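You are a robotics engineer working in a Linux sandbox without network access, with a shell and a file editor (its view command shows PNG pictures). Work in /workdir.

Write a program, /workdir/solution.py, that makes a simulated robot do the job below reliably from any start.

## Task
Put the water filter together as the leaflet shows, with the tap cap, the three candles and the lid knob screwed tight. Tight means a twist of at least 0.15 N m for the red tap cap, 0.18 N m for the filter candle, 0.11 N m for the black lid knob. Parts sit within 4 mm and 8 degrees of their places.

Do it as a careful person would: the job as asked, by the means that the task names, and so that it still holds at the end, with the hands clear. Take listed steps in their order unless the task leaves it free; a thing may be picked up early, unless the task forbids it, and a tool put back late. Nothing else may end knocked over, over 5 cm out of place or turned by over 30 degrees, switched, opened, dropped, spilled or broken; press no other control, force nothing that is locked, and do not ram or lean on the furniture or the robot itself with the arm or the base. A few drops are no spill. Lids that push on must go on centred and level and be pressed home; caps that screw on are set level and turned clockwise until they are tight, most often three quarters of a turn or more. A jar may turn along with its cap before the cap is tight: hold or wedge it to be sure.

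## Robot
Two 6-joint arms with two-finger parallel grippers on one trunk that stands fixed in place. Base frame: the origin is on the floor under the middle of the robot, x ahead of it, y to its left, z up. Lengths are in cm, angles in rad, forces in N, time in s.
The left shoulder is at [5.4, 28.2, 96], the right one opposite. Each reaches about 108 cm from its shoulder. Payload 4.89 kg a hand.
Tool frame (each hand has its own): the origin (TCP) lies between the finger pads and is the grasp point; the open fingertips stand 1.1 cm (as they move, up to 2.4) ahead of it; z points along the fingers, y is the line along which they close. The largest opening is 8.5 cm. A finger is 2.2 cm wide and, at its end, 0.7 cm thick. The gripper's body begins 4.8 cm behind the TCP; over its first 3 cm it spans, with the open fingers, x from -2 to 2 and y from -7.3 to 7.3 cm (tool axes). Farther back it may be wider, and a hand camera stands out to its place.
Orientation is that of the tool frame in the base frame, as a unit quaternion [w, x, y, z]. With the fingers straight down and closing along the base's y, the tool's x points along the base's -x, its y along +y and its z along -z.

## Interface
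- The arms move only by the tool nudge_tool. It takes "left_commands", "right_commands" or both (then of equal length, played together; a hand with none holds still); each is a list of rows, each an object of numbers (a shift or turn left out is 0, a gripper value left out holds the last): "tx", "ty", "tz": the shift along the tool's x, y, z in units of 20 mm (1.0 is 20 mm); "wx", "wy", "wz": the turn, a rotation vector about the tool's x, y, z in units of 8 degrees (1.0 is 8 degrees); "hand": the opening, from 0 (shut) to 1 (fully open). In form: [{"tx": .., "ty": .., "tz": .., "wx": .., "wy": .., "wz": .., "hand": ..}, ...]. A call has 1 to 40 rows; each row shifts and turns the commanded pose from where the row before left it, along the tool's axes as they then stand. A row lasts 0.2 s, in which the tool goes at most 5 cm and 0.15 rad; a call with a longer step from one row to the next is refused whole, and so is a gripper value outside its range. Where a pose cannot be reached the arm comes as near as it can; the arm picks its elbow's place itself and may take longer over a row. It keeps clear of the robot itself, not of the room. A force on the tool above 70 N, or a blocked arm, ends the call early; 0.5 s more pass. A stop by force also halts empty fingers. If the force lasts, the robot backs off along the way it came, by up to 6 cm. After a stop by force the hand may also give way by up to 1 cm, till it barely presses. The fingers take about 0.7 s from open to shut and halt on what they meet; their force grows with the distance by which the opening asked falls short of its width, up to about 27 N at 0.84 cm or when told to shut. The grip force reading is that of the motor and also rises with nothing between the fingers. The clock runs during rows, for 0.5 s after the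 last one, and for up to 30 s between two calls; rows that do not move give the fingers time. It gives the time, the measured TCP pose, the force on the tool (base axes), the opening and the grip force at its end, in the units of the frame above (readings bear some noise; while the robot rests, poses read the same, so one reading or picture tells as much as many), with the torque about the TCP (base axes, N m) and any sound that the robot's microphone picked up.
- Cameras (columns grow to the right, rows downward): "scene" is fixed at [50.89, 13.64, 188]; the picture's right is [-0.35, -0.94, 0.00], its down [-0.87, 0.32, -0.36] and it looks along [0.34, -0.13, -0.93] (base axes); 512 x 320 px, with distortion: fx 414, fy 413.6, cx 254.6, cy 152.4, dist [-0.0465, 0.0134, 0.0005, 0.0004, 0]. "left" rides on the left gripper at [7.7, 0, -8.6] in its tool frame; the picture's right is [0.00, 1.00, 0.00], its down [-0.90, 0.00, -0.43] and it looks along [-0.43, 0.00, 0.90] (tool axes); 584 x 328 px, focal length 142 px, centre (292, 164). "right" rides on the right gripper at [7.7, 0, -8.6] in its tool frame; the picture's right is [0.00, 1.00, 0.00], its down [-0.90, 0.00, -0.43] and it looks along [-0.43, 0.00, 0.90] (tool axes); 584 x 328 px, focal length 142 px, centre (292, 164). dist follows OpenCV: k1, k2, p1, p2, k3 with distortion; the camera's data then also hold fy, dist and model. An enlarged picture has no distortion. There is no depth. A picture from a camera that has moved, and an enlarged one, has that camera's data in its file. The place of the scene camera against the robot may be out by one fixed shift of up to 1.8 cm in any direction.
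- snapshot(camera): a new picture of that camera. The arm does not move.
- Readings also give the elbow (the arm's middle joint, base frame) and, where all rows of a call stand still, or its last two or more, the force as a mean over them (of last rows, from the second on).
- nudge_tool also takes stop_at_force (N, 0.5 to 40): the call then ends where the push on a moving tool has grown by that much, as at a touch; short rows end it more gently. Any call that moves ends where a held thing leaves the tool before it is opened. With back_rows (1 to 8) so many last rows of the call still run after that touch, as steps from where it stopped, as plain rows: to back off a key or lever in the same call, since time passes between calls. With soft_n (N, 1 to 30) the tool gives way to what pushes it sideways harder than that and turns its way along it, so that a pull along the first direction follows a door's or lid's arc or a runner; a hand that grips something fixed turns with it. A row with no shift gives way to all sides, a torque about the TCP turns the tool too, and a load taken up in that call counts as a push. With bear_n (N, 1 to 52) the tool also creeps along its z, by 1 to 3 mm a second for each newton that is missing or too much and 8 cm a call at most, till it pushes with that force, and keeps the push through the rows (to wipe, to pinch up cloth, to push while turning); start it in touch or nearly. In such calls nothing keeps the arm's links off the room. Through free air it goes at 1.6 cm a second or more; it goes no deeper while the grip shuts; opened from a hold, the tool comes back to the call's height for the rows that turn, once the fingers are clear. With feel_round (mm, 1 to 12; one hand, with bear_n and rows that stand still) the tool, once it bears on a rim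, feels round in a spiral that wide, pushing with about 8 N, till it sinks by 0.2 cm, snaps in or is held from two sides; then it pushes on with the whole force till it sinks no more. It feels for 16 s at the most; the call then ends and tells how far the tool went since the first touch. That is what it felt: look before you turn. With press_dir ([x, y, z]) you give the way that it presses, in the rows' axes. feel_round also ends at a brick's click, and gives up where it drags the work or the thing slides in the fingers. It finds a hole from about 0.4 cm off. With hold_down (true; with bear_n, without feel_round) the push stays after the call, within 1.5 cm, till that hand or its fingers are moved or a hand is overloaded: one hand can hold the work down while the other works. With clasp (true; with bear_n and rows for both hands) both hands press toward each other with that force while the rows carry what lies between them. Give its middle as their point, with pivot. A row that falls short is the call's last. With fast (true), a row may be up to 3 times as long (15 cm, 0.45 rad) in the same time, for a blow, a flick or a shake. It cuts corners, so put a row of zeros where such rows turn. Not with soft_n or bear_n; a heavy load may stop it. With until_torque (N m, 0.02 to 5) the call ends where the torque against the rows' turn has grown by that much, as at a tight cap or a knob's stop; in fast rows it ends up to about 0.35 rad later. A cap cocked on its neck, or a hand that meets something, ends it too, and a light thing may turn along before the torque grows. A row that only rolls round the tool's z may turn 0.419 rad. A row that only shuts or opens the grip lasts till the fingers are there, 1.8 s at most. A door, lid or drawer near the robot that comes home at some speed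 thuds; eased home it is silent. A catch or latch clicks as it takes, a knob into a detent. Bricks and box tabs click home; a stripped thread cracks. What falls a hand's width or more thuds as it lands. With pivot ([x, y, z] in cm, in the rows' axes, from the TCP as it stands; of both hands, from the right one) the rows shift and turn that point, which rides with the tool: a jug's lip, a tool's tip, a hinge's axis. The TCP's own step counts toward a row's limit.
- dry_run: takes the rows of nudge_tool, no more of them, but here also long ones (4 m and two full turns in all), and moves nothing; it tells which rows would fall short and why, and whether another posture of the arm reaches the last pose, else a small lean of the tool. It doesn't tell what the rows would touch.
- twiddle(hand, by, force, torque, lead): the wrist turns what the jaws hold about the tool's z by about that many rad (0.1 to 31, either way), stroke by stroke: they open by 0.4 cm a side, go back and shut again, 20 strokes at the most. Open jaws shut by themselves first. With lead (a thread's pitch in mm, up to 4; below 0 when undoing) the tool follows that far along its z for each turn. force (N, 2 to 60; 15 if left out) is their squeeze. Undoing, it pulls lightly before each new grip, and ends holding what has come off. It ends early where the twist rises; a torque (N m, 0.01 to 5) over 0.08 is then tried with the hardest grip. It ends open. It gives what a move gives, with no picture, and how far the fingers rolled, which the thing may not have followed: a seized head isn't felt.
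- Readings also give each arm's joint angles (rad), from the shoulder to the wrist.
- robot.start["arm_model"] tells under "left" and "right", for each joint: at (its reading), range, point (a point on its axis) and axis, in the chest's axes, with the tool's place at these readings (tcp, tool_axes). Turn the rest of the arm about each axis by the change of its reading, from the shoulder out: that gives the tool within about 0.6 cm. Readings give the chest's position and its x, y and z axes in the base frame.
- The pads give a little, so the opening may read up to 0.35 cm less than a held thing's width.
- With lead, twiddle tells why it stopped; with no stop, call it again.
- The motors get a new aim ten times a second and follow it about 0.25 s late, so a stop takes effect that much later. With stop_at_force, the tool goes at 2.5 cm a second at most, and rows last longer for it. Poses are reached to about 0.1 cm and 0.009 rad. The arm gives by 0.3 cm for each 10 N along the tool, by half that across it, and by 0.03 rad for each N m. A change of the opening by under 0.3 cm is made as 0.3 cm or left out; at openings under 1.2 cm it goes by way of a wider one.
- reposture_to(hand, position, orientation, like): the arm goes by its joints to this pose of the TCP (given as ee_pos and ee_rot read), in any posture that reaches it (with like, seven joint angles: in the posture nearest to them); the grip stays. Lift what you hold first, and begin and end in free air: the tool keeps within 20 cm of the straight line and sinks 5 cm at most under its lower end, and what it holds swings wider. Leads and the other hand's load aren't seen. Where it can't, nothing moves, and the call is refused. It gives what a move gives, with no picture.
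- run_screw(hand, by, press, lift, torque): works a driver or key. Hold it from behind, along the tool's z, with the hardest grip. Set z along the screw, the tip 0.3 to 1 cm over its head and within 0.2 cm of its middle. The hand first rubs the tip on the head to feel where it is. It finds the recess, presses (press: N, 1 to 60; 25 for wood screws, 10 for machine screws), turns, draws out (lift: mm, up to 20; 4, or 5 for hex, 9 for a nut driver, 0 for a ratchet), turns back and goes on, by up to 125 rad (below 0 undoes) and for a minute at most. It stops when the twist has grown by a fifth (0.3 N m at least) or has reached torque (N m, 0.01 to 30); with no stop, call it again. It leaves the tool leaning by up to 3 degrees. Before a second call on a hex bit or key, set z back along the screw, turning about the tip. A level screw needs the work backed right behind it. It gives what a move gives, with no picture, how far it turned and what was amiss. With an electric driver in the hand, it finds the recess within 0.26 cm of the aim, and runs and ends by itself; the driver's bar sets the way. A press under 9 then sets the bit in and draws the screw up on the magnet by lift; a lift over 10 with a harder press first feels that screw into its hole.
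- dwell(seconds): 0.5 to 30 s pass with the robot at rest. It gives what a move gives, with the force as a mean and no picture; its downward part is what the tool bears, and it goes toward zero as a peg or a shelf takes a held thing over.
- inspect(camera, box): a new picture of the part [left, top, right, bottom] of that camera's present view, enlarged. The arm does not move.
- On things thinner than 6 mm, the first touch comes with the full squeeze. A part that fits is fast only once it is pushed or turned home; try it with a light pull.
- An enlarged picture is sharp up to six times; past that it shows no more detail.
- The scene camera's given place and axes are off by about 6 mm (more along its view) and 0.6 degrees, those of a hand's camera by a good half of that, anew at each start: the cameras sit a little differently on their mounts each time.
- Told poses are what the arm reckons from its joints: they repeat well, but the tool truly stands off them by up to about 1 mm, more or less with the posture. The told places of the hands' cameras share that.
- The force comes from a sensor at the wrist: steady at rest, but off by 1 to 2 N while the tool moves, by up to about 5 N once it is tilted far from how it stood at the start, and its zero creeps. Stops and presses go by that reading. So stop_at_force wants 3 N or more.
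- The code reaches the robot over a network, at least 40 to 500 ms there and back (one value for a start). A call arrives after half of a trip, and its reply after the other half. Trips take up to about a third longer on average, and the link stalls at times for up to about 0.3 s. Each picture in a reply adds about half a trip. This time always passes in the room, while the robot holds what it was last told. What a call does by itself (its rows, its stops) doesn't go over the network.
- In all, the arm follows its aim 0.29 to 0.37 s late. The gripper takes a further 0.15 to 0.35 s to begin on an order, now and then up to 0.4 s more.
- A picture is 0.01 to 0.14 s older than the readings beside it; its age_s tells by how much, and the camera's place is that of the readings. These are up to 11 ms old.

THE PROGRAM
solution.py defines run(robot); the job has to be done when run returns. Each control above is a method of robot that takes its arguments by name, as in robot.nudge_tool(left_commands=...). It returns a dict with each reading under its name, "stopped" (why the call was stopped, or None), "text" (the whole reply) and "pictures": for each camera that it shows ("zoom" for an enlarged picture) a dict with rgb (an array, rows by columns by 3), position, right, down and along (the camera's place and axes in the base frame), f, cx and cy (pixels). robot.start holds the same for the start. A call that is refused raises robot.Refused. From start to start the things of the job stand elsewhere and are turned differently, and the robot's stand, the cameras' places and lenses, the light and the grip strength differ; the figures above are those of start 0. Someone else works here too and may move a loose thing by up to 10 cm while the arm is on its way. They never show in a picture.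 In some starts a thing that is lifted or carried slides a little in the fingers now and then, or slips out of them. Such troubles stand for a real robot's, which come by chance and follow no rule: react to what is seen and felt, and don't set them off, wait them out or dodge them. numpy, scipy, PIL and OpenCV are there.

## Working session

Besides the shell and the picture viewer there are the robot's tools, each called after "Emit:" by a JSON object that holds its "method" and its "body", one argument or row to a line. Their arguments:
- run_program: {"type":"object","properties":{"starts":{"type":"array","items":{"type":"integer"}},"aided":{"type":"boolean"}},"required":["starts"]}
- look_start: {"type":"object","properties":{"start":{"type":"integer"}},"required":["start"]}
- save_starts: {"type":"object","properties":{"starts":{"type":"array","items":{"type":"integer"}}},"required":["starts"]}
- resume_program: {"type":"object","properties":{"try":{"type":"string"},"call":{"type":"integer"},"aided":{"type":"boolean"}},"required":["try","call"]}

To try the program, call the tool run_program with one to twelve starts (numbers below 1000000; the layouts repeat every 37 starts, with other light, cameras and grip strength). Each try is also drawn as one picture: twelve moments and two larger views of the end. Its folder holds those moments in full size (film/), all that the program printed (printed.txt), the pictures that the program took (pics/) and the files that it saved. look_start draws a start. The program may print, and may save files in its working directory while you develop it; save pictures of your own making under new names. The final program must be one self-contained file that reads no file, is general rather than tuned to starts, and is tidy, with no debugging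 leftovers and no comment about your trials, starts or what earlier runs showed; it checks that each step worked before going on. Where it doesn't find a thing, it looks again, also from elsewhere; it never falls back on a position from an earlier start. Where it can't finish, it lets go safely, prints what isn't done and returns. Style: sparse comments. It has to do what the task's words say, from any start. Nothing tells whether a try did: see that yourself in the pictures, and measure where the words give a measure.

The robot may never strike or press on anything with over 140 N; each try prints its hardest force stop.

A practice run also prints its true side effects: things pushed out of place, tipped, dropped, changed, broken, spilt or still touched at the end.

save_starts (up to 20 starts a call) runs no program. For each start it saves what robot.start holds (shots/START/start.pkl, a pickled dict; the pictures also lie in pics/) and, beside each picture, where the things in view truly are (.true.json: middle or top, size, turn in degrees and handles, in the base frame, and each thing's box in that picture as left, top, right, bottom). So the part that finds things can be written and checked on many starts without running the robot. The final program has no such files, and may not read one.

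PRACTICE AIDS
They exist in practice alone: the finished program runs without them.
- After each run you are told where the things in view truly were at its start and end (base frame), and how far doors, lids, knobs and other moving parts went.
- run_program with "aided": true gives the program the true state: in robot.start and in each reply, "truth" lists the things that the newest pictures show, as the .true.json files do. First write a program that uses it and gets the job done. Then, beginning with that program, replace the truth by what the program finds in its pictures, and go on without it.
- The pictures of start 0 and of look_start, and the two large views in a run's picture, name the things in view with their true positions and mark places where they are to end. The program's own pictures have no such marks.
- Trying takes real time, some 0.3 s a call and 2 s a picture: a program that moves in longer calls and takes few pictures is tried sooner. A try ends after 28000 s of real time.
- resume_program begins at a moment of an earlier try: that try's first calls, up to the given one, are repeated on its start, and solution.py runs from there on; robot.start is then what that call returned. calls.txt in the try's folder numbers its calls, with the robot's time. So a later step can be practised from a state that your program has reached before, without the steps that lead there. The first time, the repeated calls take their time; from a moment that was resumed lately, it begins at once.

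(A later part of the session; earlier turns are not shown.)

```bash
cd /workdir && sed -n '520,905p' src/e_job.py
```

```text
        for x, y, yaw in product(range(66, 88, 3), range(0, 43, 3), YAWS):
            near = tool_axes(yaw, tilt)
            axis = near @ arm.load.rot[:, 2]
            level = swing(axis, np.sign(axis[2]) * UP if abs(axis[2]) > .7 else heading(bearing(axis)))
            place = np.array([x, y * np.sign(arm.shoulder[1]), TABLE])
            goal = resting(arm.load.kind, place, level @ near @ arm.load.rot)
            room = min(span(goal.middle - b.middle) - b.spread for b in self.bodies())
            cost = max(0, 8 - room) + .03 * span(goal.middle - arm.pose[0])
            if cost < best[0]:
                cost += self.strain(arm, points, arm.pose_for(goal.pos, near, goal.rot[:, 2]), goal)
            if cost < best[0] and span(goal.rot[:, 2]) > .7:
                cost += self.plan_tipping(arm, goal, any_way=False)[0]
            if cost < best[0]:
                best = cost, goal, near
        if not np.isfinite(best[0]):
            raise Trouble(f'there is no free place for the {arm.load.kind}')
        self.note('lay', best[1].middle, best[1].lean / DEG, yaw_of(best[2]) / DEG, best[0])
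        return best[1:]

    def plan_dragging(self, arm, body, most):
        """How best to draw a fallen part out of a corner, if that costs less than most: (the hand on it, the shift)."""
        points, skin = hand_points(0), body.world(body.shape.skin)
        top, axis, best = np.r_[body.middle[:2], body.top], body.rot[:, 2] * [1, 1, 0], None
        self.forget(body)
        for length, quarter in product((2, 4, 6), range(4)):
            way, rolls = heading(bearing(axis) + quarter * np.pi / 2), quarter % 2 and not body.head_down
            shifts = np.linspace(0, length, 4)[:, None] * way
            effort = (self.crowding(np.vstack(skin + shifts[:, None]), body) - self.crowding(skin, body)
                      + self.plan_tipping(arm, Body(body.kind, body.pos + shifts[-1], body.rot))[0]
                      + (.6 if rolls else .2) * length + 10 * max(0, NEAR_EDGE - (top + shifts[-1])[0]))
            for along, yaw, tilt in product((0, -.3, .3), YAWS, (0, .4, .8)):
                cost = effort + .2 * yaw ** 2 + tilt + abs(along)
                if cost < most:
                    point = top + along * body.shape.height * axis - rolls * .4 * body.shape.radius * way
                    pose = touching(point, tool_axes(yaw, tilt))
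                    cost += max(self.strain(arm, points, shifted(pose, shift), body) for shift in shifts)
                if cost < most:
                    most, best = cost, (pose, shifts[-1])
        self.loose.insert(0, body)
        self.note('plandrag', most, best and (best[1], yaw_of(best[0][1]) / DEG, np.arccos(-best[0][1][2, 2]) / DEG))
        return best

    def drag(self, arm, body, pose, shift):
        """Draws a part over the table, with the shut fingertips pressed on top of it."""
        self.not_again.append(pose)
        self.travel(arm, raised(pose, 2), opening=0.)
        self.forget(body)
        if not arm.creep(raised(pose, .5), trust=1) and arm.creep(raised(pose, -.7), 3, step=.15):
            pressed = raised(arm.commanded, -.15)
            arm.move(pressed)
            self.note('pressed', arm.pose[0] - pose[0], arm.told('contact_force'))
            arm.creep(shifted(pressed, shift), 15)
            self.note('dragged', arm.pose[0] - pose[0], arm.told('contact_force'))
        arm.move(raised(arm.commanded, 4), step=1.5, trust=1)

    def tip_up(self, arm, body):
        """Tips a fallen part a quarter turn toward standing or, with no room for that, gets it to a freer place."""
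        cost, grip, yaw, tilt, tips = self.plan_tipping(arm, body)
        cornered = cost > CRAMPED and body.ground == TABLE
        way_out = cornered and self.plan_dragging(arm, body, cost - CRAMPED + self.failures)
        if way_out:
            return self.drag(arm, body, *way_out)
        self.note('tip', body.kind, body.middle, body.lean / DEG, yaw / DEG, tilt / DEG, tips, cost, grip.by_ends, grip.along)
        if not np.isfinite(cost):
            self.forget(body)
            raise Trouble(f'cannot reach the {body.kind}')
        self.take(arm, body, grip, yaw, tilt)
        arm.move(raised(arm.commanded, 1.5), step=.6)
        goal, near = self.plan_laying(arm, tilt - np.pi / 2 * tips)
        self.set_down(arm, goal, near)
        self.release(arm, grip.gap)
        if not self.examine(arm, goal):
            raise Trouble(f'the {body.kind} has rolled away')

    def release(self, arm, gap):
        arm.grip(self.grip.width + gap)
        self.let_go, arm.load = arm.held().pos, None
        arm.move(raised(arm.commanded, 4), step=1.5, trust=1)

    def standing(self, arm, kind):
        """The next part of a kind, stood up again if it has fallen over."""
        for _ in range(8):
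            self.find_again(arm)
            if not self.part(kind).fallen:
                return self.part(kind)
            self.tip_up(arm, self.part(kind))
        raise Trouble(f'the {kind} does not stand')

    def holds(self, arm):
        return max(self.grip.width - .5, self.grip.shut + .12) < arm.opening < self.grip.width + .5

    def check_load(self, arm):
        """Measures how the part sits in the fingers."""
        kind = arm.load.kind
        if not self.holds(arm):
            raise Trouble(f'the {kind} has slipped out of the fingers')
        view = arm.look(arm.held(), margin=1.2)
        before, axes = arm.held(view.tool), view.tool[1]
        others = self.bodies()
        big = before.shape.radius > 5
        squash = axes @ np.diag([1, arm.opening / 3.2 if kind == 'washer' else 1, 1]) @ axes.T
        body, value, share = refine(view, Body(kind, before.pos, squash @ before.rot), .8, others, axes.T[[0, 2]],
                                    slack=(.4, .3 if big else .03, .4, .1 if big else .01, .1, 1e-4), axes=axes,
                                    reach=.6 if big else .2)
        self.note('load', view, body, others, value, share, (body.pos - before.pos) @ axes)
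        if share < .2:
            return
        if value < SURE * (.8 if body.shape.glass else 1):
            raise Trouble(f'the {kind} has slid in the fingers')
        body.rot = swing(before.rot[:, 2], unit(body.rot[:, 2])) @ before.rot
        sight = unit(before.middle - view.eye)
        if not big and np.linalg.norm(np.cross(body.pos - before.pos, sight)) < .12:
            body.pos -= sight * ((body.pos - before.pos) @ sight)
        arm.hold(body, view.tool)

    # ---- placing

    def lower(self, arm, base, near):
        """Brings the held part over its base and lets it down into its seat."""
        kind, seat = arm.load.kind, SEATS[arm.load.kind]

        def pose(height, aside=0.):
            return arm.pose_for(seat.place(base, height) + aside * heading(yaw_of(near)), near)

        hover, landmarks = seat.entry + (3 if kind == 'candle' else 2), [base] + self.fixed(CARRIERS.get(base.kind))
        around = [b.top - seat.place(base)[2] + 1.5 for b in self.fixed('candle') if arm.load.shape.radius > 5]
        self.travel(arm, pose(max([hover] + around)))
        for aside in (0, .12, -.12, 0):
            self.check_load(arm)
            if arm.creep(pose(hover), 5):
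                continue
            if all(self.track(arm, b, .5, least_share=.35) is False for b in landmarks):
                raise Trouble(f'the {base.kind} is not where it was')
            if not any(arm.creep(pose(seat.entry + height, aside), trust=1) for height in (1, .3)):
                self.note('over', arm.held().pos - seat.place(base))
                for force in (3,) if kind == 'washer' else (4, 6):
                    arm.creep(pose(seat.short - .5, aside), force, step=.15)
                    height = (arm.held().pos - seat.place(base))[2]
                    self.note('down', force, arm.held().pos - seat.place(base))
                    if height < seat.short + .25:
                        break
                if height < seat.caught:
                    return
            arm.move(raised(arm.commanded, hover), step=1)
        raise Trouble(f'the {kind} does not go into its seat')

    def steer(self, base, foot):
        """Where to hold a part that stands at foot, so that the plate keeps its turn and the lid is over the tank."""
        if base.kind == 'stud':
            self.turn_plate(base, foot)
            centre = self.fixed('plate')[0].pos
            return centre + turn(np.clip(self.plate_turn(foot - centre), -.05, .05) * UP) @ (foot - centre)
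        if base.kind == 'lid':
            self.note('steer', self.fixed('tank')[0].pos - foot)
            return foot + np.clip(self.fixed('tank')[0].pos - foot, -.15, .15) * [1, 1, 0]
        return foot

    def screw(self, arm, base):
        """Turns the held part clockwise, stroke by stroke, until it is tight."""
        kind, seat = arm.load.kind, SEATS[arm.load.kind]
        rot, foot, width = arm.commanded[1], arm.held(arm.commanded).pos, arm.opening
        left = THREAD * np.clip((foot - seat.place(base))[2] / seat.short + .1, 0, 1)
        self.origin, slow = None, False

        def pose(angle, depth=0.):
            return raised(turned((foot - rot @ arm.load.pos, rot), foot, -angle), -depth)

        def sunk(angle):
            return seat.short * np.clip(angle, 0, max(left, 0)) / THREAD

        for count in range(int(2 * THREAD / STROKE)):
            overdue = left < -3 * STROKE
            give = SOFTNESS * seat.press * (1.5 if slow or overdue or count == 0 else 1)
            step = 2 if slow else 8.15 if left > 1.2 * STROKE else 5
            angles = np.arange(0, STROKE + 1e-6, step * DEG)[:37]
            idle = arm.twist(foot) if slow else 0
            stopped = arm.follow([arm.commanded, pose(0, give / 2)] + [pose(a, sunk(a) + give) for a in angles], 0.,
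                                 until_torque=seat.torque * (1.2 if overdue else 1.5))
            angle = yaw_of(rot) - yaw_of(arm.pose[1])
            self.note('stroke', count, angle / DEG, arm.told('contact_force'), bool(stopped), arm.told('ft_torque')[2], self.robot.t)
            if stopped and 'torque' not in stopped:
                raise Trouble(stopped)
            if arm.opening < width - .4:
                raise Trouble(f'the fingers have lost the {kind}')
            for _ in range(3 if stopped and slow and angle < 25 * DEG else 0):
                arm.follow([pose(a, sunk(angle) + give) for a in angle + np.arange(0, seat.snug + 1e-6, 2 * DEG)])
                angle, twist = angle + seat.snug, arm.twist(foot) - idle
                self.note('twist', kind, twist, idle)
                if twist > 1.25 * seat.torque:
                    return
            foot = foot - sunk(angle) * UP
            left, slow = left - angle, bool(stopped)
            back = np.linspace(angle, 0, int(max(angle, 0) / (8.3 * DEG)) + 2)
            arm.follow([arm.commanded] + [pose(a) for a in back[1:]], width + .9)
            if count == 0 or count % 3 == 1:
                body = Body(kind, arm.held().pos)
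                if self.measure(arm, body, .4, (.5, .5, .5) + FLAT[3:], held=True):
                    foot = self.steer(base, foot + body.pos - arm.held().pos)
                    arm.follow([pose(0)])
        raise Trouble(f'the {kind} does not get tight')

    def press(self, arm, point, force, opening=0.):
        """Presses straight down on a point with the lowest edge of the fingertips."""
        pose = touching(point, arm.commanded[1], opening)
        self.travel(arm, raised(pose, 2), opening=opening)
        if arm.creep(raised(pose, -1)):
            arm.bear(force, 3)
        arm.move(raised(pose, 4), step=1.5, trust=1)

    def settle_washer(self, arm, stud):
        """Pushes a washer down if it has jammed high on its stud, and returns it as it should then lie."""
        low, high = (Body('washer', stud.pos + height * UP) for height in (0, 1.4))
        for force in (0, 5, 10):
            if force:
                self.press(arm, stud.pos + 1.2 * UP, force, opening=1.9)
            view = arm.look(low, high)
            self.note('settle', force, brightness(view, high, self.bodies()) - brightness(view, low, self.bodies()))
            # its shadow has the same outline, but is less dark
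            if brightness(view, low, self.bodies()) < brightness(view, high, self.bodies()):
                return low
        raise Trouble('the washer does not go down its stud')

    # ---- checking

    @staticmethod
    def play(body):
        """How a part that has been let go may shift and lean."""
        lean = .1 if body.shape.radius > 2 else 1e-4
        return .2, .2, 1, lean, lean, 1e-4

    def sits(self, body, base):
        miss = body.pos - SEATS[body.kind].place(base)
        self.note('seated', body.kind, miss, body.lean / DEG)
        return abs(miss[2]) < .25 and span(miss) < 1.5 and body.lean < 4 * DEG

    def seen_seated(self, arm, body, base):
        return self.measure(arm, body, .6, self.play(body)) and self.sits(body, base)

    def on_seat(self, arm, kind, base):
        """The part, if it has been left on or in its seat."""
        seat, others = SEATS[kind], self.bodies()
        if self.let_go is None or span(self.let_go - base.pos) > 8:
            return None
        guesses = [Body(kind, seat.place(base, height)) for height in np.arange(0, seat.entry + .3, .4)]
        self.visit(arm, guesses[0], 22, 0, 25 * DEG)
        view = arm.look(guesses[0], guesses[-1], margin=2)
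        guesses = [refine(view, guess, 1, others, slack=self.play(guess))[0] for guess in guesses]
        body = max(guesses, key=lambda guess: quality(view, guess, others)[0])
        self.note('onseat', view, body, others, *quality(view, body, others), body.pos - seat.place(base))
        return body if quality(view, body, others)[0] > .8 * LEAST_QUALITY[kind] else None

    # ---- the steps

    def base_for(self, kind):
        bases = self.fixed(SEATS[kind].base)
        free = [b for b in bases if all(span(b.pos - other.pos) > 2 for other in self.fixed(kind))]
        return max(free, key=lambda b: span(b.pos - getattr(self, SEATS[kind].side).shoulder))

    def put_in(self, arm, body, base, on_thread=False):
        """Takes the body to its seat, screws it in if need be, and lets go. Returns it as it should then stand."""
        seat, yaw_change = SEATS[body.kind], None
        if body.kind == 'plate':
            self.visit(arm, body, 20)
            self.measure(arm, body)
            yaw_change = self.plate_turn(self.find_studs(arm, body)[0].pos - body.pos)
        yaw, there, tilt, side = self.plan(arm, body, base, yaw_change)
        self.take(arm, body, GRIPS[body.kind], there if on_thread else yaw, tilt, side)
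        if not on_thread:
            arm.move(raised(arm.commanded, 1.5), step=.6)
            self.check_load(arm)
            self.lower(arm, base, tool_axes(there, tilt))
        if seat.torque:
            self.screw(arm, base)
        self.release(arm, .9)
        return Body(body.kind, np.r_[self.let_go[:2], seat.place(base)[2]])

    def fit_part(self, kind, base):
        seat = SEATS[kind]
        arm = getattr(self, seat.side)
        body = self.on_seat(arm, kind, base)
        if body is None:
            self.let_go = None
            body = self.standing(arm, kind)
            self.look_at(arm, base)
            body = self.put_in(arm, body, base)
        elif seat.torque or not (kind in ('cartridge', 'washer') or self.sits(body, base)):
            body = self.put_in(arm, body, base, on_thread=bool(seat.torque))
        if kind == 'washer':
            body = self.settle_washer(arm, base)
        for force in (20, 35, 50) if kind == 'cartridge' else (0,):
            if force:
                self.press(arm, body.pos + (body.shape.height + .3) * UP, force)
            if self.seen_seated(arm, body, base):
                if kind == 'candle':
                    self.turn_plate(base, body.pos)
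                self.built.append(Body(kind, seat.place(base)))
                self.let_go = None
                return
        raise Trouble(f'the {kind} does not sit in its place')

    def note_studs(self):
        plate = self.fixed('plate')[0]
        self.look_at(self.left, plate)
        self.built += self.find_studs(self.left, plate)

    def note_axis(self):
        """Measures from two sides where the lower tank stands under the lid, as the play of the parts adds up."""
        tank, upper, lid = self.fixed('tank', 'upper tank', 'lid')
        views = []
        for swivel in (-.8, .8):
            self.visit(self.right, upper, 34, swivel, 30 * DEG)
            views.append(self.right.look(tank, lid))
        low, high = (fit(views, b.copy(), self.bodies(b), (3, 3, .3) + FLAT[3:], reach=.7) for b in (tank, lid))
        self.note('axis', views[0], low, self.bodies(tank), low.pos - high.pos, *[quality(v, b, self.bodies(o), .3) for v in views for b, o in ((low, tank), (high, lid))])
        self.note('examine2', views[1], high, self.bodies(lid))
        if span(low.pos - high.pos) < .7:
            tank.pos[:2] = (lid.pos + low.pos - high.pos)[:2]

    def take_stock(self):
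        self.find_all()
        self.loose.sort(key=lambda b: b.pos[0])
        washers = [b.pos for b in self.loose if b.kind == 'washer']
        if len(washers) < 2:
            raise Trouble('cannot find the washers')
        self.rack = bearing(washers[-1] - washers[0])
        tank = self.part('tank')
        self.forget(tank)
        self.built = [tank, Body('tap', tank.pos + [-TAP_RADIUS, 0, TAP_FOOT])]

    def recover(self, arm):
        """Puts back what the hand still holds, and draws it clear."""
        if arm.load:
            self.let_go = arm.held().pos
            if self.origin and self.holds(arm):
                try:
                    self.set_down(arm, *self.origin)
                except Trouble as trouble:
                    print(f'While putting the {arm.load.kind} back: {trouble}.')
                self.let_go = arm.held().pos
        if arm.load or arm.told('finger_force') > 3:
            arm.grip(min(arm.opening + 1.2, FULL_OPENING))
        arm.load = None
        arm.move(raised(arm.commanded, 5), step=1.5, trust=1)

    def persist(self, step, *arguments):
        """Does a step; where it goes wrong, tidies up and tries again."""
        for self.failures in range(ATTEMPTS):
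            try:
                return step(*arguments)
            except Trouble as trouble:
                print(f'Setback: {trouble}.')
                self.recover(self.active)
                if self.failures == ATTEMPTS - 1:
                    raise

    def prepare(self):
        self.persist(self.park, self.left)
        self.persist(self.find_all)
        self.persist(self.calibrate, self.left, 'plate')
        self.persist(self.calibrate, self.right, 'sieve')
        self.persist(self.take_stock)
        self.persist(self.find_filter, self.right)

    def assemble(self):
        for kind in STEPS[self.done:]:
            self.note('step', kind)
            self.persist(self.fit_part, kind, self.base_for(kind))
            self.done += 1
            if kind == 'plate':
                self.persist(self.note_studs)
            elif kind == 'lid':
                self.persist(self.note_axis)


def run(robot):
    job = Job(robot)
    try:
        job.prepare()
        job.assemble()
        print('The filter is put together.')
    except Trouble as trouble:
        print(f'Stopped: {trouble}. Not done: {", ".join(STEPS[job.done:])}.')
    try:
        job.persist(job.park, job.active)
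    except Trouble as trouble:
        print(f'The hand could not draw back: {trouble}.')
```

```bash
cd /workdir && cat src/a_head.py src/d_arm.py
```

```text
"""Assembles the water filter: pin, tap cap, cartridge, plate, washers, candles, ring, upper tank, sieve, lid, knob.

Every part is a solid of revolution. Its outline is fitted to pictures of the hand cameras, on the table, in the
fingers and in its place. Lengths are in cm, angles in rad.
"""
from functools import cached_property
from itertools import product

import cv2
import numpy as np
from scipy.ndimage import distance_transform_edt, maximum_filter
from scipy.spatial.transform import Rotation

UP = np.array([0., 0., 1.])
DEG = np.pi / 180
TABLE = 74.


class Trouble(Exception):
    """A step has not worked."""


def turn(vector):
    return Rotation.from_rotvec(vector).as_matrix()


def turn_of(matrix):
    return Rotation.from_matrix(matrix).as_rotvec()


def heading(angle):
    return np.array([np.cos(angle), np.sin(angle), 0.])


def bearing(vector):
    return np.arctan2(vector[1], vector[0])


def wrap(angle, period=2 * np.pi):
    return (angle + period / 2) % period - period / 2


def span(vector):
    return np.hypot(vector[..., 0], vector[..., 1])


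def unit(vector):
    return vector / np.linalg.norm(vector)


def swing(a, b):
    """The shortest rotation that takes direction a to direction b."""
    axis = np.cross(a, b)
    size = np.linalg.norm(axis)
    return turn(axis / max(size, 1e-9) * np.arctan2(size, a @ b))


# ---------------------------------------------------------------- moving

CAMERA = np.array([7.7, 0, -8.63]), turn([0, -.4445, 0]) @ turn([0, 0, np.pi / 2])
FULL_OPENING = 8.5
JOINT_HOUSING = np.array([5.5 * heading(a * np.pi / 4) - 3 * UP for a in range(8)] + [-6 * UP])
ROW = 'tx', 'ty', 'tz', 'wx', 'wy', 'wz', 'hand'


def tool_axes(yaw, tilt):
    """Fingers down, leaning by tilt toward the direction yaw; they close across that direction."""
    return turn(yaw * UP) @ turn([0, -tilt, 0]) @ np.diag([-1., 1, -1])


def touching(point, rot, opening=0.):
    """The pose in which the lowest edge of the fingertips lies at a point."""
    return point - rot @ [min(1, -3 * rot[2, 0]), 0, finger_tip(opening)], rot


def yaw_of(rot):
    return np.arctan2(-rot[0, 1], rot[1, 1])


def blend(a, b, shares):
    """Poses between two others; the hand never turns by way of facing backward."""
    yaws = yaw_of(a[1]), yaw_of(b[1])
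    rests = turn(-yaws[0] * UP) @ a[1], turn(-yaws[1] * UP) @ b[1]
    lean = turn_of(rests[1] @ rests[0].T)
    return [(a[0] + s * (b[0] - a[0]), turn((yaws[0] + s * (yaws[1] - yaws[0])) * UP) @ turn(s * lean) @ rests[0])
            for s in shares]


def turn_between(a, b):
    yaw = yaw_of(b[1]) - yaw_of(a[1])
    return abs(yaw) + np.linalg.norm(turn_of(b[1].T @ turn(yaw * UP) @ a[1]))


def shifted(pose, shift):
    return pose[0] + shift, pose[1]


def raised(pose, height):
    return shifted(pose, height * UP)


def turned(pose, centre, angle):
    """The pose swung round an upright axis."""
    rot = turn(angle * UP)
    return centre + rot @ (pose[0] - centre), rot @ pose[1]


def pose_gap(a, b):
    return np.linalg.norm(a[0] - b[0]) + 10 * np.linalg.norm(turn_of(a[1].T @ b[1]))


def hand_points(opening):
    """Points over the gripper's surface, closer together on the fingers."""
    points = []
    for i, (low, high) in enumerate(hand_boxes(opening)):
        pitch = .6 if i in (0, 1, 4, 5) else 1.6 if i != 10 else 4
        grid = np.stack(np.meshgrid(*(np.linspace(a, b, int((b - a) / pitch) + 2) for a, b in zip(low, high))), -1)
        grid = grid.reshape(-1, 3)
        points.append(grid[((grid == low) | (grid == high)).any(1)])
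    return np.vstack(points)


class Arm:
    def __init__(self, robot, side):
        self.robot, self.side = robot, side
        self.reply = robot.start
        self.aim = self.reading()
        self.offset = np.zeros(3)
        self.asked = FULL_OPENING
        self.mount = CAMERA
        self.table_colour = None
        self.shift = np.zeros(3)
        self.load = None
        self.found = {}
        picture = robot.start['pictures'][side]
        self.lens = picture['f'], np.array([picture['cx'], picture['cy']]), np.array(picture['rgb'].shape[1::-1])
        model = robot.start['arm_model'][side]
        points, across, tcp = np.array(model['point']), np.array(model['axis'][1]), np.array(model['tcp'])
        self.shoulder = points[0] + robot.start['chest position']
        self.inset = (tcp - points[0]) @ across
        hand, ahead = tcp - points[5], model['tool_axes'][2]
        self.wrist = hand @ ahead, np.linalg.norm(np.cross(hand, ahead))
        self.length = sum(np.linalg.norm(np.cross(points[b] - points[a], across)) for a, b in ((1, 3), (3, 4)))

    def told(self, name):
        return np.array(self.reply[f'{self.side}_{name}'], float)

    def reading(self):
        return self.told('ee_pos'), Rotation.from_quat(np.roll(self.told('ee_rot'), -1)).as_matrix()

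    @property
    def pose(self):
        pos, rot = self.reading()
        return pos + self.offset, rot

    @property
    def commanded(self):
        return self.aim[0] + self.offset, self.aim[1]

    @property
    def opening(self):
        return float(self.told('opening'))

    def facing(self, point):
        """The direction in which the arm stretches to reach a point."""
        way = point - self.shoulder
        return bearing(way) - np.arcsin(self.inset / span(way))

    def wrist_joints(self, pose):
        pos, rot = pose
        last = pos - self.wrist[0] * rot[:, 2]
        across = heading(self.facing(last) + np.pi / 2)
        middle = last - self.wrist[1] * unit(np.cross(rot[:, 2], across))
        return np.array([middle - self.inset * across, middle, last])

    def spare_reach(self, pose):
        """How much farther the elbow could stretch at this pose."""
        return self.length - np.linalg.norm(self.wrist_joints(pose)[0] - self.shoulder)

    def placed(self, points, pose):
        """Where points of the hand, and the underside of the wrist, stand at a pose."""
        return np.vstack([points @ pose[1].T + pose[0], *(joint + JOINT_HOUSING for joint in self.wrist_joints(pose))])

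    def ask(self, control, **arguments):
        try:
            return getattr(self.robot, control)(**arguments)
        except self.robot.Refused as refusal:
            raise Trouble(refusal)

    def send(self, rows, **options):
        self.reply = self.ask('nudge_tool', **{f'{self.side}_commands': rows}, **options)
        return self.reply['stopped']

    def follow(self, poses, opening=None, trust=0., **options):
        """Runs through the poses, one a row, and returns why it stopped early, if it did.

        trust is how far the commanded pose is then taken to be the measured one.
        """
        if opening is not None:
            self.asked = opening
        steps = []
        for a, b in zip([self.commanded] + poses, poses):
            count = 1 + int(max(np.linalg.norm(b[0] - a[0]) / 4.5, np.linalg.norm(turn_of(a[1].T @ b[1])) / .147))
            steps += blend(a, b, np.arange(1, count + 1) / count)
        for first in range(0, len(steps), 40):
            path, rows = [self.aim], []
            for target, axes in steps[first:first + 40]:
                pos, rot = path[-1]
                # rows count in hundredths of a cm and of a degree; what is left over goes into the next row
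                shift = np.round((target - self.offset - pos) @ rot, 2)
                twist = np.round(turn_of(rot.T @ axes) / DEG, 2)
                rows.append(dict(zip(ROW, map(float, np.r_[shift / 2, twist / 8, self.asked / FULL_OPENING]))))
                path.append((pos + rot @ shift, rot @ turn(twist * DEG)))
            stopped = self.send(rows, **options)
            here = self.reading()
            if stopped and 'as far along' in stopped:
                passed = [pose for a, b in zip(path, path[1:]) for pose in blend(a, b, np.linspace(0, 1, 11))]
                self.aim = min(passed, key=lambda pose: pose_gap(pose, here))
            elif stopped or trust and pose_gap(path[-1], here) > .4:
                self.aim = here
            else:
                self.aim = blend(path[-1], here, [trust])[0]
            if stopped:
                return stopped
        return None

    def move(self, *poses, opening=None, step=3., **options):
        """Goes through the poses, easing in and out; step is the most cm a row."""
        path = [self.commanded, *poses]
        rows = [max(np.linalg.norm(b[0] - a[0]) / step, turn_between(a, b) / .13, 1e-6) for a, b in zip(path, path[1:])]
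        ends = np.r_[0, np.cumsum(rows)]
        count = int(np.ceil(ends[-1])) + (0 if 'stop_at_force' in options else 3)
        pace = np.ones(count) if 'stop_at_force' in options else np.minimum(np.minimum(
            np.arange(1, count + 1) / 2, np.arange(count, 0, -1) / 4), 1)
        marks = np.cumsum(pace) / pace.sum() * ends[-1]
        legs = np.clip(np.searchsorted(ends, marks - 1e-9) - 1, 0, len(rows) - 1)
        return self.follow([blend(path[i], path[i + 1], [(m - ends[i]) / rows[i]])[0] for i, m in zip(legs, marks)],
                           opening, **options)

    def creep(self, pose, force=4, trust=0., step=.4):
        """Goes slowly to a pose. Returns whether it met something on the way."""
        stopped = self.move(pose, step=step, stop_at_force=force, trust=trust)
        if stopped and 'as much as was asked' not in stopped:
            raise Trouble(stopped)
        return bool(stopped)

    def bear(self, force, seconds):
        """Presses straight down with a force, and eases off again."""
        down = [float(c) for c in -self.aim[1][2]]
        self.follow([self.commanded] * int(seconds * 5), bear_n=force, press_dir=down, trust=1)
        self.creep(raised(self.commanded, -1), 3)

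    def twist(self, centre):
        """The torque on the resting hand about an upright axis, in N m."""
        torques = []
        for _ in range(2):
            self.reply = self.ask('dwell', seconds=.5)
            torques.append(self.told('ft_torque') + np.cross(self.pose[0] - centre, self.told('mean force')) / 100)
        return np.mean(torques, 0)[2]

    def grip(self, opening):
        self.asked = opening
        self.send([{'hand': opening / FULL_OPENING}])
        return self.opening

    def picture(self, box):
        shot = self.ask('inspect', camera=self.side, box=[int(b) for b in box])['pictures']['zoom']
        rot = Rotation.from_matrix(np.c_[shot['right'], shot['down'], shot['along']] @ CAMERA[1].T).as_matrix()
        pos = np.array(shot['position']) - rot @ CAMERA[0]
        self.offset = np.clip(pos - self.reading()[0], -.25, .25) + self.shift
        return View(shot, (pos + self.shift, rot), self.opening, self.mount, self.table_colour)

    def look(self, *bodies, margin=1.):
        """An enlarged picture that holds these bodies."""
        f, centre, size = self.lens
        pos, rot = self.pose
        points = np.vstack([b.world(heading(a) * (b.shape.radius + margin) + z * UP)[None] for b in bodies
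                            for a in np.arange(12) * np.pi / 6 for z in (-margin / 2, b.shape.height + margin / 2)])
        points = ((points - pos) @ rot - self.mount[0]) @ self.mount[1]
        pixels = np.clip(centre + f * points[:, :2] / np.maximum(points[:, 2:], .5), 0, size)
        low, high = pixels.min(0), pixels.max(0)
        half = size / 2 * np.clip(((high - low) / size).max(), 1 / 6, 1)
        middle = np.clip((low + high) / 2, half, size - half)
        return self.picture(np.r_[middle - half, middle + half])

    def hold(self, body, pose=None):
        pos, rot = pose or self.pose
        self.load = Body(body.kind, (body.pos - pos) @ rot, rot.T @ body.rot)

    def held(self, pose=None):
        """The held part as it stands with the hand at a pose."""
        pos, rot = pose or self.pose
        return Body(self.load.kind, pos + rot @ self.load.pos, rot @ self.load.rot)

    def pose_for(self, place, near, axis=UP):
        """The pose, much like near, in which the held part has its foot at place and stands along axis."""
        rot = swing(near @ self.load.rot[:, 2], axis) @ near
        return place - rot @ self.load.pos, rot
```

```bash
cd /workdir && cat dev/scene.py tmp/e6.py dev/hooks.py dev/full.py dev/res25.py dev/corner.py; cat src/b_shapes.py
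```

```text
exec(open('/workdir/dev/off.py').read())
import json,time
NAMES={'steel lower tank':'tank','orange valve pin':'pin','mineral cartridge':'cartridge','candle plate':'plate','black washer':'washer','yellow sealing ring':'ring','clear upper tank':'upper tank','blue sieve':'sieve','steel lid':'lid','red tap cap':'cap','filter candle':'candle','black lid knob':'knob'}
class Rob:
    def __init__(s,n): s.start=pickle.load(open(f'/workdir/shots/{n}/start.pkl','rb'))
def scene(n,upto,things=None):
    """job just before step index upto; returns job, the part of that step (removed), its base"""
    job=Job(Rob(n))
    things=things or json.load(open(f'/workdir/shots/{n}/pics/000_scene.true.json'))['things']
    for t in things:
        k=NAMES.get(t['name'])
        if not k: continue
        c=np.array(t['centre'],float); c[2]=TABLE+RACK_HEIGHT*(k=='washer')
        if k=='tank':
            h=heading((t['yaw']+90)*DEG); c=c+2.5*h
            job.built=[Body('tank',c),Body('tap',c-TAP_RADIUS*h+TAP_FOOT*UP)]
        else: job.loose.append(Body(k,c))
    job.loose.sort(key=lambda b:b.pos[0])
    for i,k in enumerate(STEPS[:upto+1]):
        base=job.base_for(k); body=job.part(k); job.forget(body)
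        if i==upto: return job,body,base
        job.built.append(Body(k,SEATS[k].place(base)))
        if k=='plate': job.built+=[Body('stud',job.built[-1].pos+1.3*UP+4*turn(j*120*DEG*UP)@h) for j in range(3)]
def surface(b):
    return b.world(np.array([heading(a)*b.shape.radius+z*UP for a in np.arange(16)*np.pi/8 for z in np.linspace(0,b.shape.height,7)]))
def overlap(job,b):
    p=surface(b)
    return min((o.distance(p,span(b.middle-o.middle)>o.spread).min() if o.kind not in('tap','pin','cap') or o not in job.built else (span(p-o.pos)-1.1).min() if b.top>76.5 else 9) for o in job.bodies() if span(o.middle-b.middle)<o.spread+b.spread+2) if any(span(o.middle-b.middle)<o.spread+b.spread+2 for o in job.bodies()) else 9
def drop(job,body,base,rng):
    for _ in range(200):
        s=rng.random(); p=body.pos+(base.pos-body.pos)*s+np.r_[rng.normal(0,3.5,2),0]; p[2]=TABLE
        a=rng.random()*2*np.pi
        b=resting(body.kind,p,turn(a*UP)@turn([0,np.pi/2,0]))
        if job.ground(b.middle)>TABLE or overlap(job,b)<0: continue
        way=heading(a+np.pi/2*rng.choice([-1,1]))
        for _ in range(int(rng.exponential(4)/.2)):
            b.pos+=.2*way
            if overlap(job,b)<0: b.pos-=.2*way; break
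        if b.middle[0]>60: return b
def room(job,arm,points,pose,body):
    p=arm.placed(points,pose)
    return min([9]+[o.distance(p[m],span(body.middle-o.middle)>o.spread).min() for o in job.bodies(body) for m in [(span(p-o.middle)<o.spread+1.5)&(p[:,2]<o.top+1.5)] if m.any()])
exec(open('/workdir/dev/scene.py').read())
for n in (0,7,13):
  print(n,Job(Rob(n)).right.shoulder,Job(Rob(n)).left.shoulder)
print(' '*10,*['%5s'%k[:5] for k in STEPS])
for x,y in product((90,92,94,96,98,100),(-11,-3,5)):
    if (y>0)!=(sys.argv[1]=='1') and y!=-3 or (y==-3 and (x%4==0)!=(sys.argv[1]=='1')): continue
    row=[]
    for i,k in enumerate(STEPS):
        n=0
        job,body,base=scene(n,i); job.loose.append(body)
        job.shift_filter(np.r_[x,y,74]-job.built[0].pos)
        job.loose=[b for b in job.loose if b is body]
        job.rack=21*DEG
        costs=[]; job.note=lambda *a: costs.append((a[2],a[3][2]))
        try: job.plan(getattr(job,SEATS[k].side),body,base,.1 if k=='plate' else None); row.append('%2.0f/%2.0f'%costs[0])
        except Trouble: row.append('  ---')
    print('%4d %4d '%(x,y),*row)
import pickle, os, time
np.set_printoptions(precision=2, suppress=True, linewidth=200)
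LOG=open('log.txt','w')
_print=print
def print(*a):
    _print(*a); _print('>>',*a,file=LOG,flush=True)
class Spy:
    def __init__(s, robot): s._r=robot; s.n=0; s.start=robot.start; s.Refused=robot.Refused; s.truth=robot.start.get('truth'); s.t=0
    def __getattr__(s, name):
        f=getattr(s._r,name)
        def g(**kw):
            r=f(**kw); s.n+=1; s.t=r.get('clock',s.t)
            if r.get('truth'): s.truth=r['truth']
            extra=[l for l in r['text'].split('\n') if not l.startswith(('left','right','chest','clock','taken','truth')) and 'times;' not in l and 'as much as was asked' not in l and 'the amount asked' not in l]
            if extra: print('   [%d %s]'%(s.n,name),' | '.join(extra)[:330])
            return r
        return g
def _note(self,what,*a):
    n=self.robot.n
    if what=='step': LOG.write('== step %d %s call %d t %.0f\n'%(self.done,a[0],n,self.robot.t)); return
    if a and isinstance(a[0],View):
        v,b,others=a[:3]; im=(255*(v.rgb[...,::-1]/255.)**.8).astype('u1').copy()
        for p in Outline(v,b,others).pixels: cv2.circle(im,(int(p[0]*16),int(p[1]*16)),12,(255,0,255),-1,cv2.LINE_AA,4)
        cv2.imwrite('v%03d_%s_%s.jpg'%(n,what,b.kind.replace(' ','')),im)
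        pickle.dump((dict(rgb=v.rgb,f=v.f,cx=v.centre[0]+.5,cy=v.centre[1]+.5),v.tool,v.opening,((v.eye-v.tool[0])@v.tool[1],v.tool[1].T@v.axes),v.table_colour,[(o.kind,o.pos,o.rot) for o in [b]+list(others)]),open('v%03d%s.pkl'%(n,'b' if what=='examine2' else ''),'wb'))
        a=(b.kind,b.pos,'lean %.1f'%(b.lean/DEG))+a[3:]
    def f(x): return '%.2f'%x if isinstance(x,float) else '('+' '.join(map(f,x))+')' if isinstance(x,tuple) else str(x)
    LOG.write(' '.join([str(n),what,*map(f,a)])+'\n'); LOG.flush()
Job.note=_note
Job.robot=property(lambda self: self.left.robot)
def show(job,arm,tag=''):
    b=arm.held().pos if arm.load else arm.pose[0]
    print(job.robot.n,tag,b-[0,0,TABLE],'F',arm.told('contact_force'),'T',arm.told('ft_torque'),'op',arm.opening)
def _rest(self, seconds=1):
    self.reply = self.robot.dwell(seconds=seconds); return self.told('mean force')
Arm.rest=_rest
_run=run
def run(robot):
    t=time.time(); _run(Spy(robot)); print('real %.0f cpu %.0f'%(time.time()-t,time.process_time()))
AM={'left': {'at': [0.21433, 0.09896, 0.0, 1.8134, 1.90974, 1.57132, 0.21607], 'range': [[-2.96706, 2.96706], [-1.65806, 1.95477], [0.0, 0.0], [0.03491, 2.86234], [-1.15192, 4.76475], [-2.96706, 2.96706], [-3.05433, 3.05433]], 'point': [[6.0, 42.0, 0.0], [3.07, 28.52, 0.0], [3.07, 28.52, 0.0], [9.96, 40.42, 42.29], [46.05, 32.57, 29.16], [43.35, 20.16, 29.16], [53.09, 18.04, 19.13]], 'axis': [[0.0, 0.0, -1.0], [0.2127, 0.9771, 0.0], [0.0, 0.0, 0.0], [0.2127, 0.9771, 0.0], [-0.2127, -0.9771, 0.0], [0.9771, -0.2127, -0.0026], [0.0025, -0.0011, 1.0]], 'slides': [False, False, False, False, False, False, False], 'tcp': [53.06, 18.06, 4.93], 'tool_axes': [[-1.0, -0.0018, 0.0025], [-0.0018, 1.0, 0.0011], [-0.0025, 0.0011, -1.0]]}, 'right': {'at': [-0.09913, 0.20333, 0.0, 1.63625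, 1.84028, 1.57097, -0.09861], 'range': [[-2.96706, 2.96706], [-1.65806, 1.95477], [0.0, 0.0], [0.03491, 2.86234], [-1.15192, 4.76475], [-2.96706, 2.96706], [-3.05433, 3.05433]], 'point': [[6.0, -42.0, 0.0], [7.37, -28.27, 0.0], [7.37, -28.27, 0.0], [14.61, -42.15, 41.62], [52.22, -45.9, 31.21], [53.48, -33.26, 31.21], [63.43, -34.25, 21.22]], 'axis': [[0.0, 0.0, 1.0], [0.0991, 0.9951, 0.0], [0.0, 0.0, 0.0], [0.0991, 0.9951, 0.0], [-0.0991, -0.9951, 0.0], [-0.9951, 0.0991, -0.0007], [0.0007, -0.0002, -1.0]], 'slides': [False, False, False, False, False, False, False], 'tcp': [63.44, -34.26, 7.01], 'tool_axes': [[-1.0, 0.0006, -0.0007], [0.0006, 1.0, -0.0002], [0.0007, -0.0002, -1.0]]}}
LENS={'left': {'f': 142.5, 'cx': 292.0, 'cy': 164.0}, 'right': {'f': 142.5, 'cx': 292.0, 'cy': 164.0}}

def setup(robot):
    spy=Spy(robot); spy.start=dict(robot.dwell(seconds=.5),arm_model=AM,pictures={k:dict(f=v['f'],cx=v['cx'],cy=v['cy'],rgb=np.zeros((328,584,3))) for k,v in LENS.items()})
    job=Job(spy); arm=job.right; job.active=arm; arm.asked=arm.opening
    h=heading(3*DEG); c=np.array([80.3,-3.6,74.])+2.5*h
    job.built=[Body('tank',c),Body('tap',c-TAP_RADIUS*h+TAP_FOOT*UP)]
    job.built+=[Body(k,SEATS[k].place(job.fixed(SEATS[k].base)[0])) for k in ('pin','cap')]
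    job.loose=[Body('lid',[71.1,16,74]),Body('ring',[73.1,36.5,74]),Body('upper tank',[72.3,-43.2,74]),Body('sieve',[95.2,-22.2,74]),Body('knob',[93.8,-35.7,74]),Body('plate',[90.6,16.4,74]),
      Body('washer',[89.9,34.7,75.3]),Body('washer',[95.9,32.2,75.3]),Body('washer',[101.9,29.7,75.3])]+[Body('candle',p) for p in ([82.2,-16.2,74],[80.6,-22.1,74],[71.9,-30.2,74])]
    job.rack=-23*DEG
    dummy=Body('cartridge',[0,0,0]); job.built.append(dummy)
    job.travel(arm,(np.array([72,-24,TABLE+38]),tool_axes(0,12*DEG)),opening=0.)
    view=arm.picture(WIDE_BOX); spots=np.array([(72+a,-24-b,TABLE) for a in range(-8,20) for b in range(-25,15)])
    arm.table_colour=np.median(view.sample(view.tones,view.project(spots[view.sees(spots)])[None])[0],0)
    job.calibrate(arm,'sieve'); job.built.remove(dummy)
    job.find_filter(arm)
    return job,arm
def run(robot):
    job,arm=setup(robot)
    job.persist(job.fit_part,'cartridge',job.base_for('cartridge'))
    job.persist(job.park,arm)
START=int(os.getcwd().split('start')[-1]); RNG=np.random.default_rng(START*11+int(os.getcwd().split('/')[-1][:3]) if os.getcwd().split('/')[-1][:3].isdigit() else START)
D={'step':-1}
_lower=Job.lower
def _lo(self,arm,base,near):
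    first=D['step']!=self.done; D['step']=self.done
    if first and self.done in DROPS:
        tank,tap=self.fixed('tank','tap'); kind=arm.load.kind
        for _ in range(200):
            a=bearing(tap.pos-tank.pos)+RNG.uniform(20,75)*DEG
            p=tank.pos+heading(a)*(8.3+arm.load.shape.radius+RNG.uniform(.3,2.5))+UP*RNG.uniform(3,7)
            rot=tool_axes(wrap(a+np.pi)+RNG.uniform(-.6,.6),RNG.uniform(.3,.8))
            pose=(p-rot@arm.load.pos,rot); b=arm.held(pose)
            if self.strain(arm,hand_points(arm.opening+2),pose,b)<2 and self.crowding(b.world(b.shape.skin),b)<4 and all(span(p-o.pos)>6 for o in self.loose): break
        else: return _lower(self,arm,base,near)
        self.travel(arm,pose); arm.grip(arm.opening+2); arm.grip(arm.asked)
        print('DROP',kind,'at',arm.held().middle)
        raise Trouble('dropped')
    return _lower(self,arm,base,near)
Job.lower=_lo
_p2=print
def print(*a):
    s=' '.join(map(str,a))
    if s.startswith(('Setback: dropped','   [','DROP')): LOG.write('>> '+s+'\n')
    else: _p2(*a)
DROPS=(0,1,2)
# ---------------------------------------------------------------- the parts

class Shape:
    """A profile of (radius, height, edge, colour) points, running from the bottom round the outside to the top.

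    edge weighs how clearly that circle shows; colour is that of the face which ends there.
    """
    CELL = .05

    def __init__(self, *points, glass=False, reversible=False):
        self.profile = np.array([p[:2] for p in points], float)
        self.edges = [p[2] for p in points]
        self.colours = [p[3] if len(p) > 3 else None for p in points]
        self.glass, self.reversible = glass, reversible
        self.radius, self.height = self.profile.max(0)

    @property
    def small(self):
        return self.radius < 3

    @cached_property
    def postures(self):
        """The ways in which it may come to rest."""
        if not self.small:
            return [np.eye(3)]
        sides = [turn(a * DEG * UP) @ turn([0, np.pi / 2, 0]) for a in range(0, 180 if self.reversible else 360, 20)]
        return [np.eye(3)] + sides + ([] if self.reversible else [turn([0, np.pi, 0])])

    @cached_property
    def skin(self):
        """Points over the cylinder that holds it."""
        return np.array([heading(a) * r + z * UP for a in np.arange(24) * np.pi / 12
                         for z in np.linspace(0, self.height, 5) for r in (self.radius, self.radius / 2)])

    @cached_property
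    def distances(self):
        """Distance to the solid and all that lies under it, by height (from -4) and radius: hollow, and filled up."""
        solid = np.zeros((int((self.height + 8) / self.CELL), int((self.radius + 4) / self.CELL)), np.uint8)
        cv2.fillPoly(solid, [np.round((self.profile + [0, 4]) / self.CELL).astype(np.int32)], 1)
        solid = np.maximum.accumulate(solid[::-1], 0)[::-1]
        filled = np.maximum.accumulate(solid[:, ::-1], 1)[:, ::-1]
        return [(distance_transform_edt(1 - s) - distance_transform_edt(s)) * self.CELL for s in (solid, filled)]

    def hides(self, points, eye):
        """Which points the solid hides from the eye, both in its own frame."""
        rays = eye - points
        length = np.linalg.norm(rays, axis=1)[:, None]
        (r0, z0), (r1, z1) = self.profile[:-1].T, self.profile[1:].T
        flat = z0 == z1
        slope = (r1 - r0) / np.where(flat, 1, z1 - z0)
        (x, y, z), (dx, dy, dz) = points.T[..., None], (rays / length).T[..., None]
        t = (z0 - z) / np.where(np.abs(dz) < 1e-9, 1e-9, dz)
        r = np.hypot(x + t * dx, y + t * dy)
        hit = flat & (t > .06) & (t < length) & ((r - r0) * (r - r1) < 0)
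        r = r0 + slope * (z - z0)
        a, b, c = dx * dx + dy * dy - (slope * dz) ** 2, x * dx + y * dy - r * slope * dz, x * x + y * y - r * r
        root = np.sqrt(np.maximum(b * b - a * c, 0))
        for sign in (-1, 1):
            t = (sign * root - b) / np.where(np.abs(a) < 1e-9, 1e-9, a)
            hit |= ~flat & (root > 0) & (t > .06) & (t < length) & ((z + t * dz - z0) * (z + t * dz - z1) < 0)
        return hit.any(1)


SHAPES = {
    'tank': Shape((0, 0, 0), (7.98, 0, .5), (7.98, 2.5, .5, 'black'), (7.48, 3, .5), (7.48, 12.5, 1), (7.25, 12.5, .5),
                  (7.25, 3.4, .3), (2.7, 3.4, .3), (2.7, 4.5, .5), (2.35, 4.5, .3), (2.35, 3.4, .3),
                  (0, 3.4, 0, 'grey')),
    'tap': Shape((0, 0, 0), (1.1, 0, .7), (1.1, 2.8, .7, 'white'), (1, 2.9, .3), (.77, 2.9, .3, 'white'),
                 (.66, 2.78, 1), (.66, .5, 0), (0, .5, 0)),
    'pin': Shape((0, 0, 0), (.48, 0, 0), (.6, .12, .7), (.6, 3.28, 1, 'orange'), (.48, 3.4, .4), (0, 3.4, 0, 'orange'),
                 reversible=True),
    'cap': Shape((0, 0, 0), (1.55, 0, .7), (1.55, 2.9, 1, 'red'), (1.4, 3.05, .4), (0, 3.05, 0, 'red')),
    'cartridge': Shape((0, 0, 0), (2.1, 0, 0), (2.25, .15, .7), (2.25, 1.57, .7, 'white'), (2.25, 5.17, .7),
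                       (2.25, 6.6, 1, 'white'), (2.1, 6.75, .4), (0, 6.75, 0, 'white'), reversible=True),
    'plate': Shape((0, 0, 0), (6.9, 0, 0), (7.1, .8, 0), (7.9, .8, .7), (7.9, 1.3, 1), (7.08, 1.3, .5, 'white'),
                   (7.08, 2.9, .5), (6.88, 3.1, .3), (6.6, 3.1, 1, 'white'), (6.6, 1.3, .5), (0, 1.3, 0, 'white')),
    'stud': Shape((0, 0, 0), (.58, 0, .3), (.58, 1.85, .3, 'white'), (.45, 2, .3), (.3, 2, 1), (0, 2, 0, 'black')),
    'washer': Shape((.68, .05, .5), (1.6, 0, .7), (1.6, .5, 1, 'black'), (.75, .5, .7, 'black'), (.68, .05, 0),
                    reversible=True),
    'candle': Shape((0, 0, 0), (1.8, 0, .7), (1.8, 1.8, 1, 'blue'), (1.8, 6.2, 0, 'white'), (1.5, 6.9, 1),
                    (0, 7.2, 0, 'white')),
    'ring': Shape((7.16, 0, .5), (7.9, 0, .7), (7.9, .88, 1), (7.2, .88, 1, 'yellow'), (7.16, 0, 0)),
    'upper tank': Shape((7.2, 0, .5), (7.5, 0, 1), (7.5, 10, 1, 'teal'), (7.2, 10, .5), (7.2, 0, 0), glass=True),
    'sieve': Shape((0, 0, 0), (6.9, 0, .3), (6.9, 1.4, 0), (7.8, 1.4, .5), (7.8, 1.78, 1), (6.63, 1.78, 1, 'blue'),
                   (6.63, .33, 1), (.79, .33, 1), (.79, 1.78, .5, 'blue'), (0, 1.78, 0, 'blue')),
    'lid': Shape((0, 0, 0), (6.5, 0, 0), (6.5, .7, 0), (7.8, .7, .5), (7.8, .94, 1), (6.6, 1.06, 0, 'steel'),
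                 (1.3, 1.6, .5, 'steel'), (1.3, 2.8, .5), (.36, 2.8, .3), (.36, 4.2, .3), (0, 4.2, 0)),
    'knob': Shape((0, 0, 0), (1.6, 0, 1), (1.6, 2.2, .5, 'black'), (1.31, 2.5, .3), (0, 2.5, 0, 'black')),
    'cap bore': Shape((1.15, 0, 1)),
    'knob bore': Shape((.42, 0, 1)),
}


class Body:
    """A part: the middle of its foot, and its axes."""

    def __init__(self, kind, pos, rot=None):
        self.kind, self.shape = kind, SHAPES[kind]
        self.pos = np.array(pos, float)
        self.rot = np.eye(3) if rot is None else np.array(rot)
        self.ground = TABLE

    def copy(self):
        return Body(self.kind, self.pos, self.rot)

    @property
    def middle(self):
        return self.pos + self.rot[:, 2] * self.shape.height / 2

    @property
    def top(self):
        return self.pos[2] + max(self.rot[2, 2], 0) * self.shape.height + span(self.rot[:, 2]) * self.shape.radius

    @property
    def bottom(self):
        return 2 * self.middle[2] - self.top

    @property
    def spread(self):
        """How far it stands out sideways from its middle."""
        return np.hypot(self.shape.radius, span(self.rot[:, 2]) * self.shape.height / 2)

    @property
    def lean(self):
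        return np.arccos(np.clip(self.rot[2, 2], -1, 1))

    @property
    def fallen(self):
        return self.shape.small and self.rot[2, 2] < .7

    @property
    def head_down(self):
        return self.rot[2, 2] < -.7

    def local(self, points):
        return (points - self.pos) @ np.linalg.inv(self.rot).T

    def world(self, points):
        return points @ self.rot.T + self.pos

    def distance(self, points, filled):
        table, cell = self.shape.distances[int(filled)], self.shape.CELL
        p = self.local(points)
        if self.fallen:
            return np.maximum(span(p) - self.shape.radius, np.maximum(-p[..., 2], p[..., 2] - self.shape.height))
        rows = np.clip(np.round((p[..., 2] + 4) / cell).astype(int), 0, table.shape[0] - 1)
        return table[rows, np.minimum(np.round(span(p) / cell).astype(int), table.shape[1] - 1)]


def resting(kind, place, rot):
    """A body that lies on a surface, with its middle over place."""
    body = Body(kind, place, rot)
    body.pos += place - np.r_[body.middle[:2], body.bottom]
    return body


def finger_tip(opening):
    """How far the fingertips stand ahead of the TCP."""
    return np.sqrt(5.67 ** 2 - (opening / 2 - .55) ** 2) - 3.25


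def hand_boxes(opening):
    """The gripper as boxes (low corner, high corner) in the tool frame."""
    y, z = opening / 2, finger_tip(opening)
    finger = [((-1.1, y, z - 3.8), (1.1, y + .7, z)), ((-.8, y + .7, z - 4.2), (.8, y + 1.25, z - .55)),
              ((-1.5, y, z - 5.6), (1.5, y + 3.1, z - 3.9)), ((-1.5, 2, -9.8), (1.5, min(7.3, y + 5.2), z - 5.6))]
    mirrored = [((a[0], -b[1], a[2]), (b[0], -a[1], b[2])) for a, b in finger]
    body = [((-2, -4.2, -9), (2, 4.2, -4.8)), ((-5.4, -3.8, -15), (3.8, 3.8, -9)),
            ((-5, -5, -30), (5, 5, -15)), ((6.4, -2.2, -12), (10, 2.2, -8))]
    return np.array(finger + mirrored + body)
```

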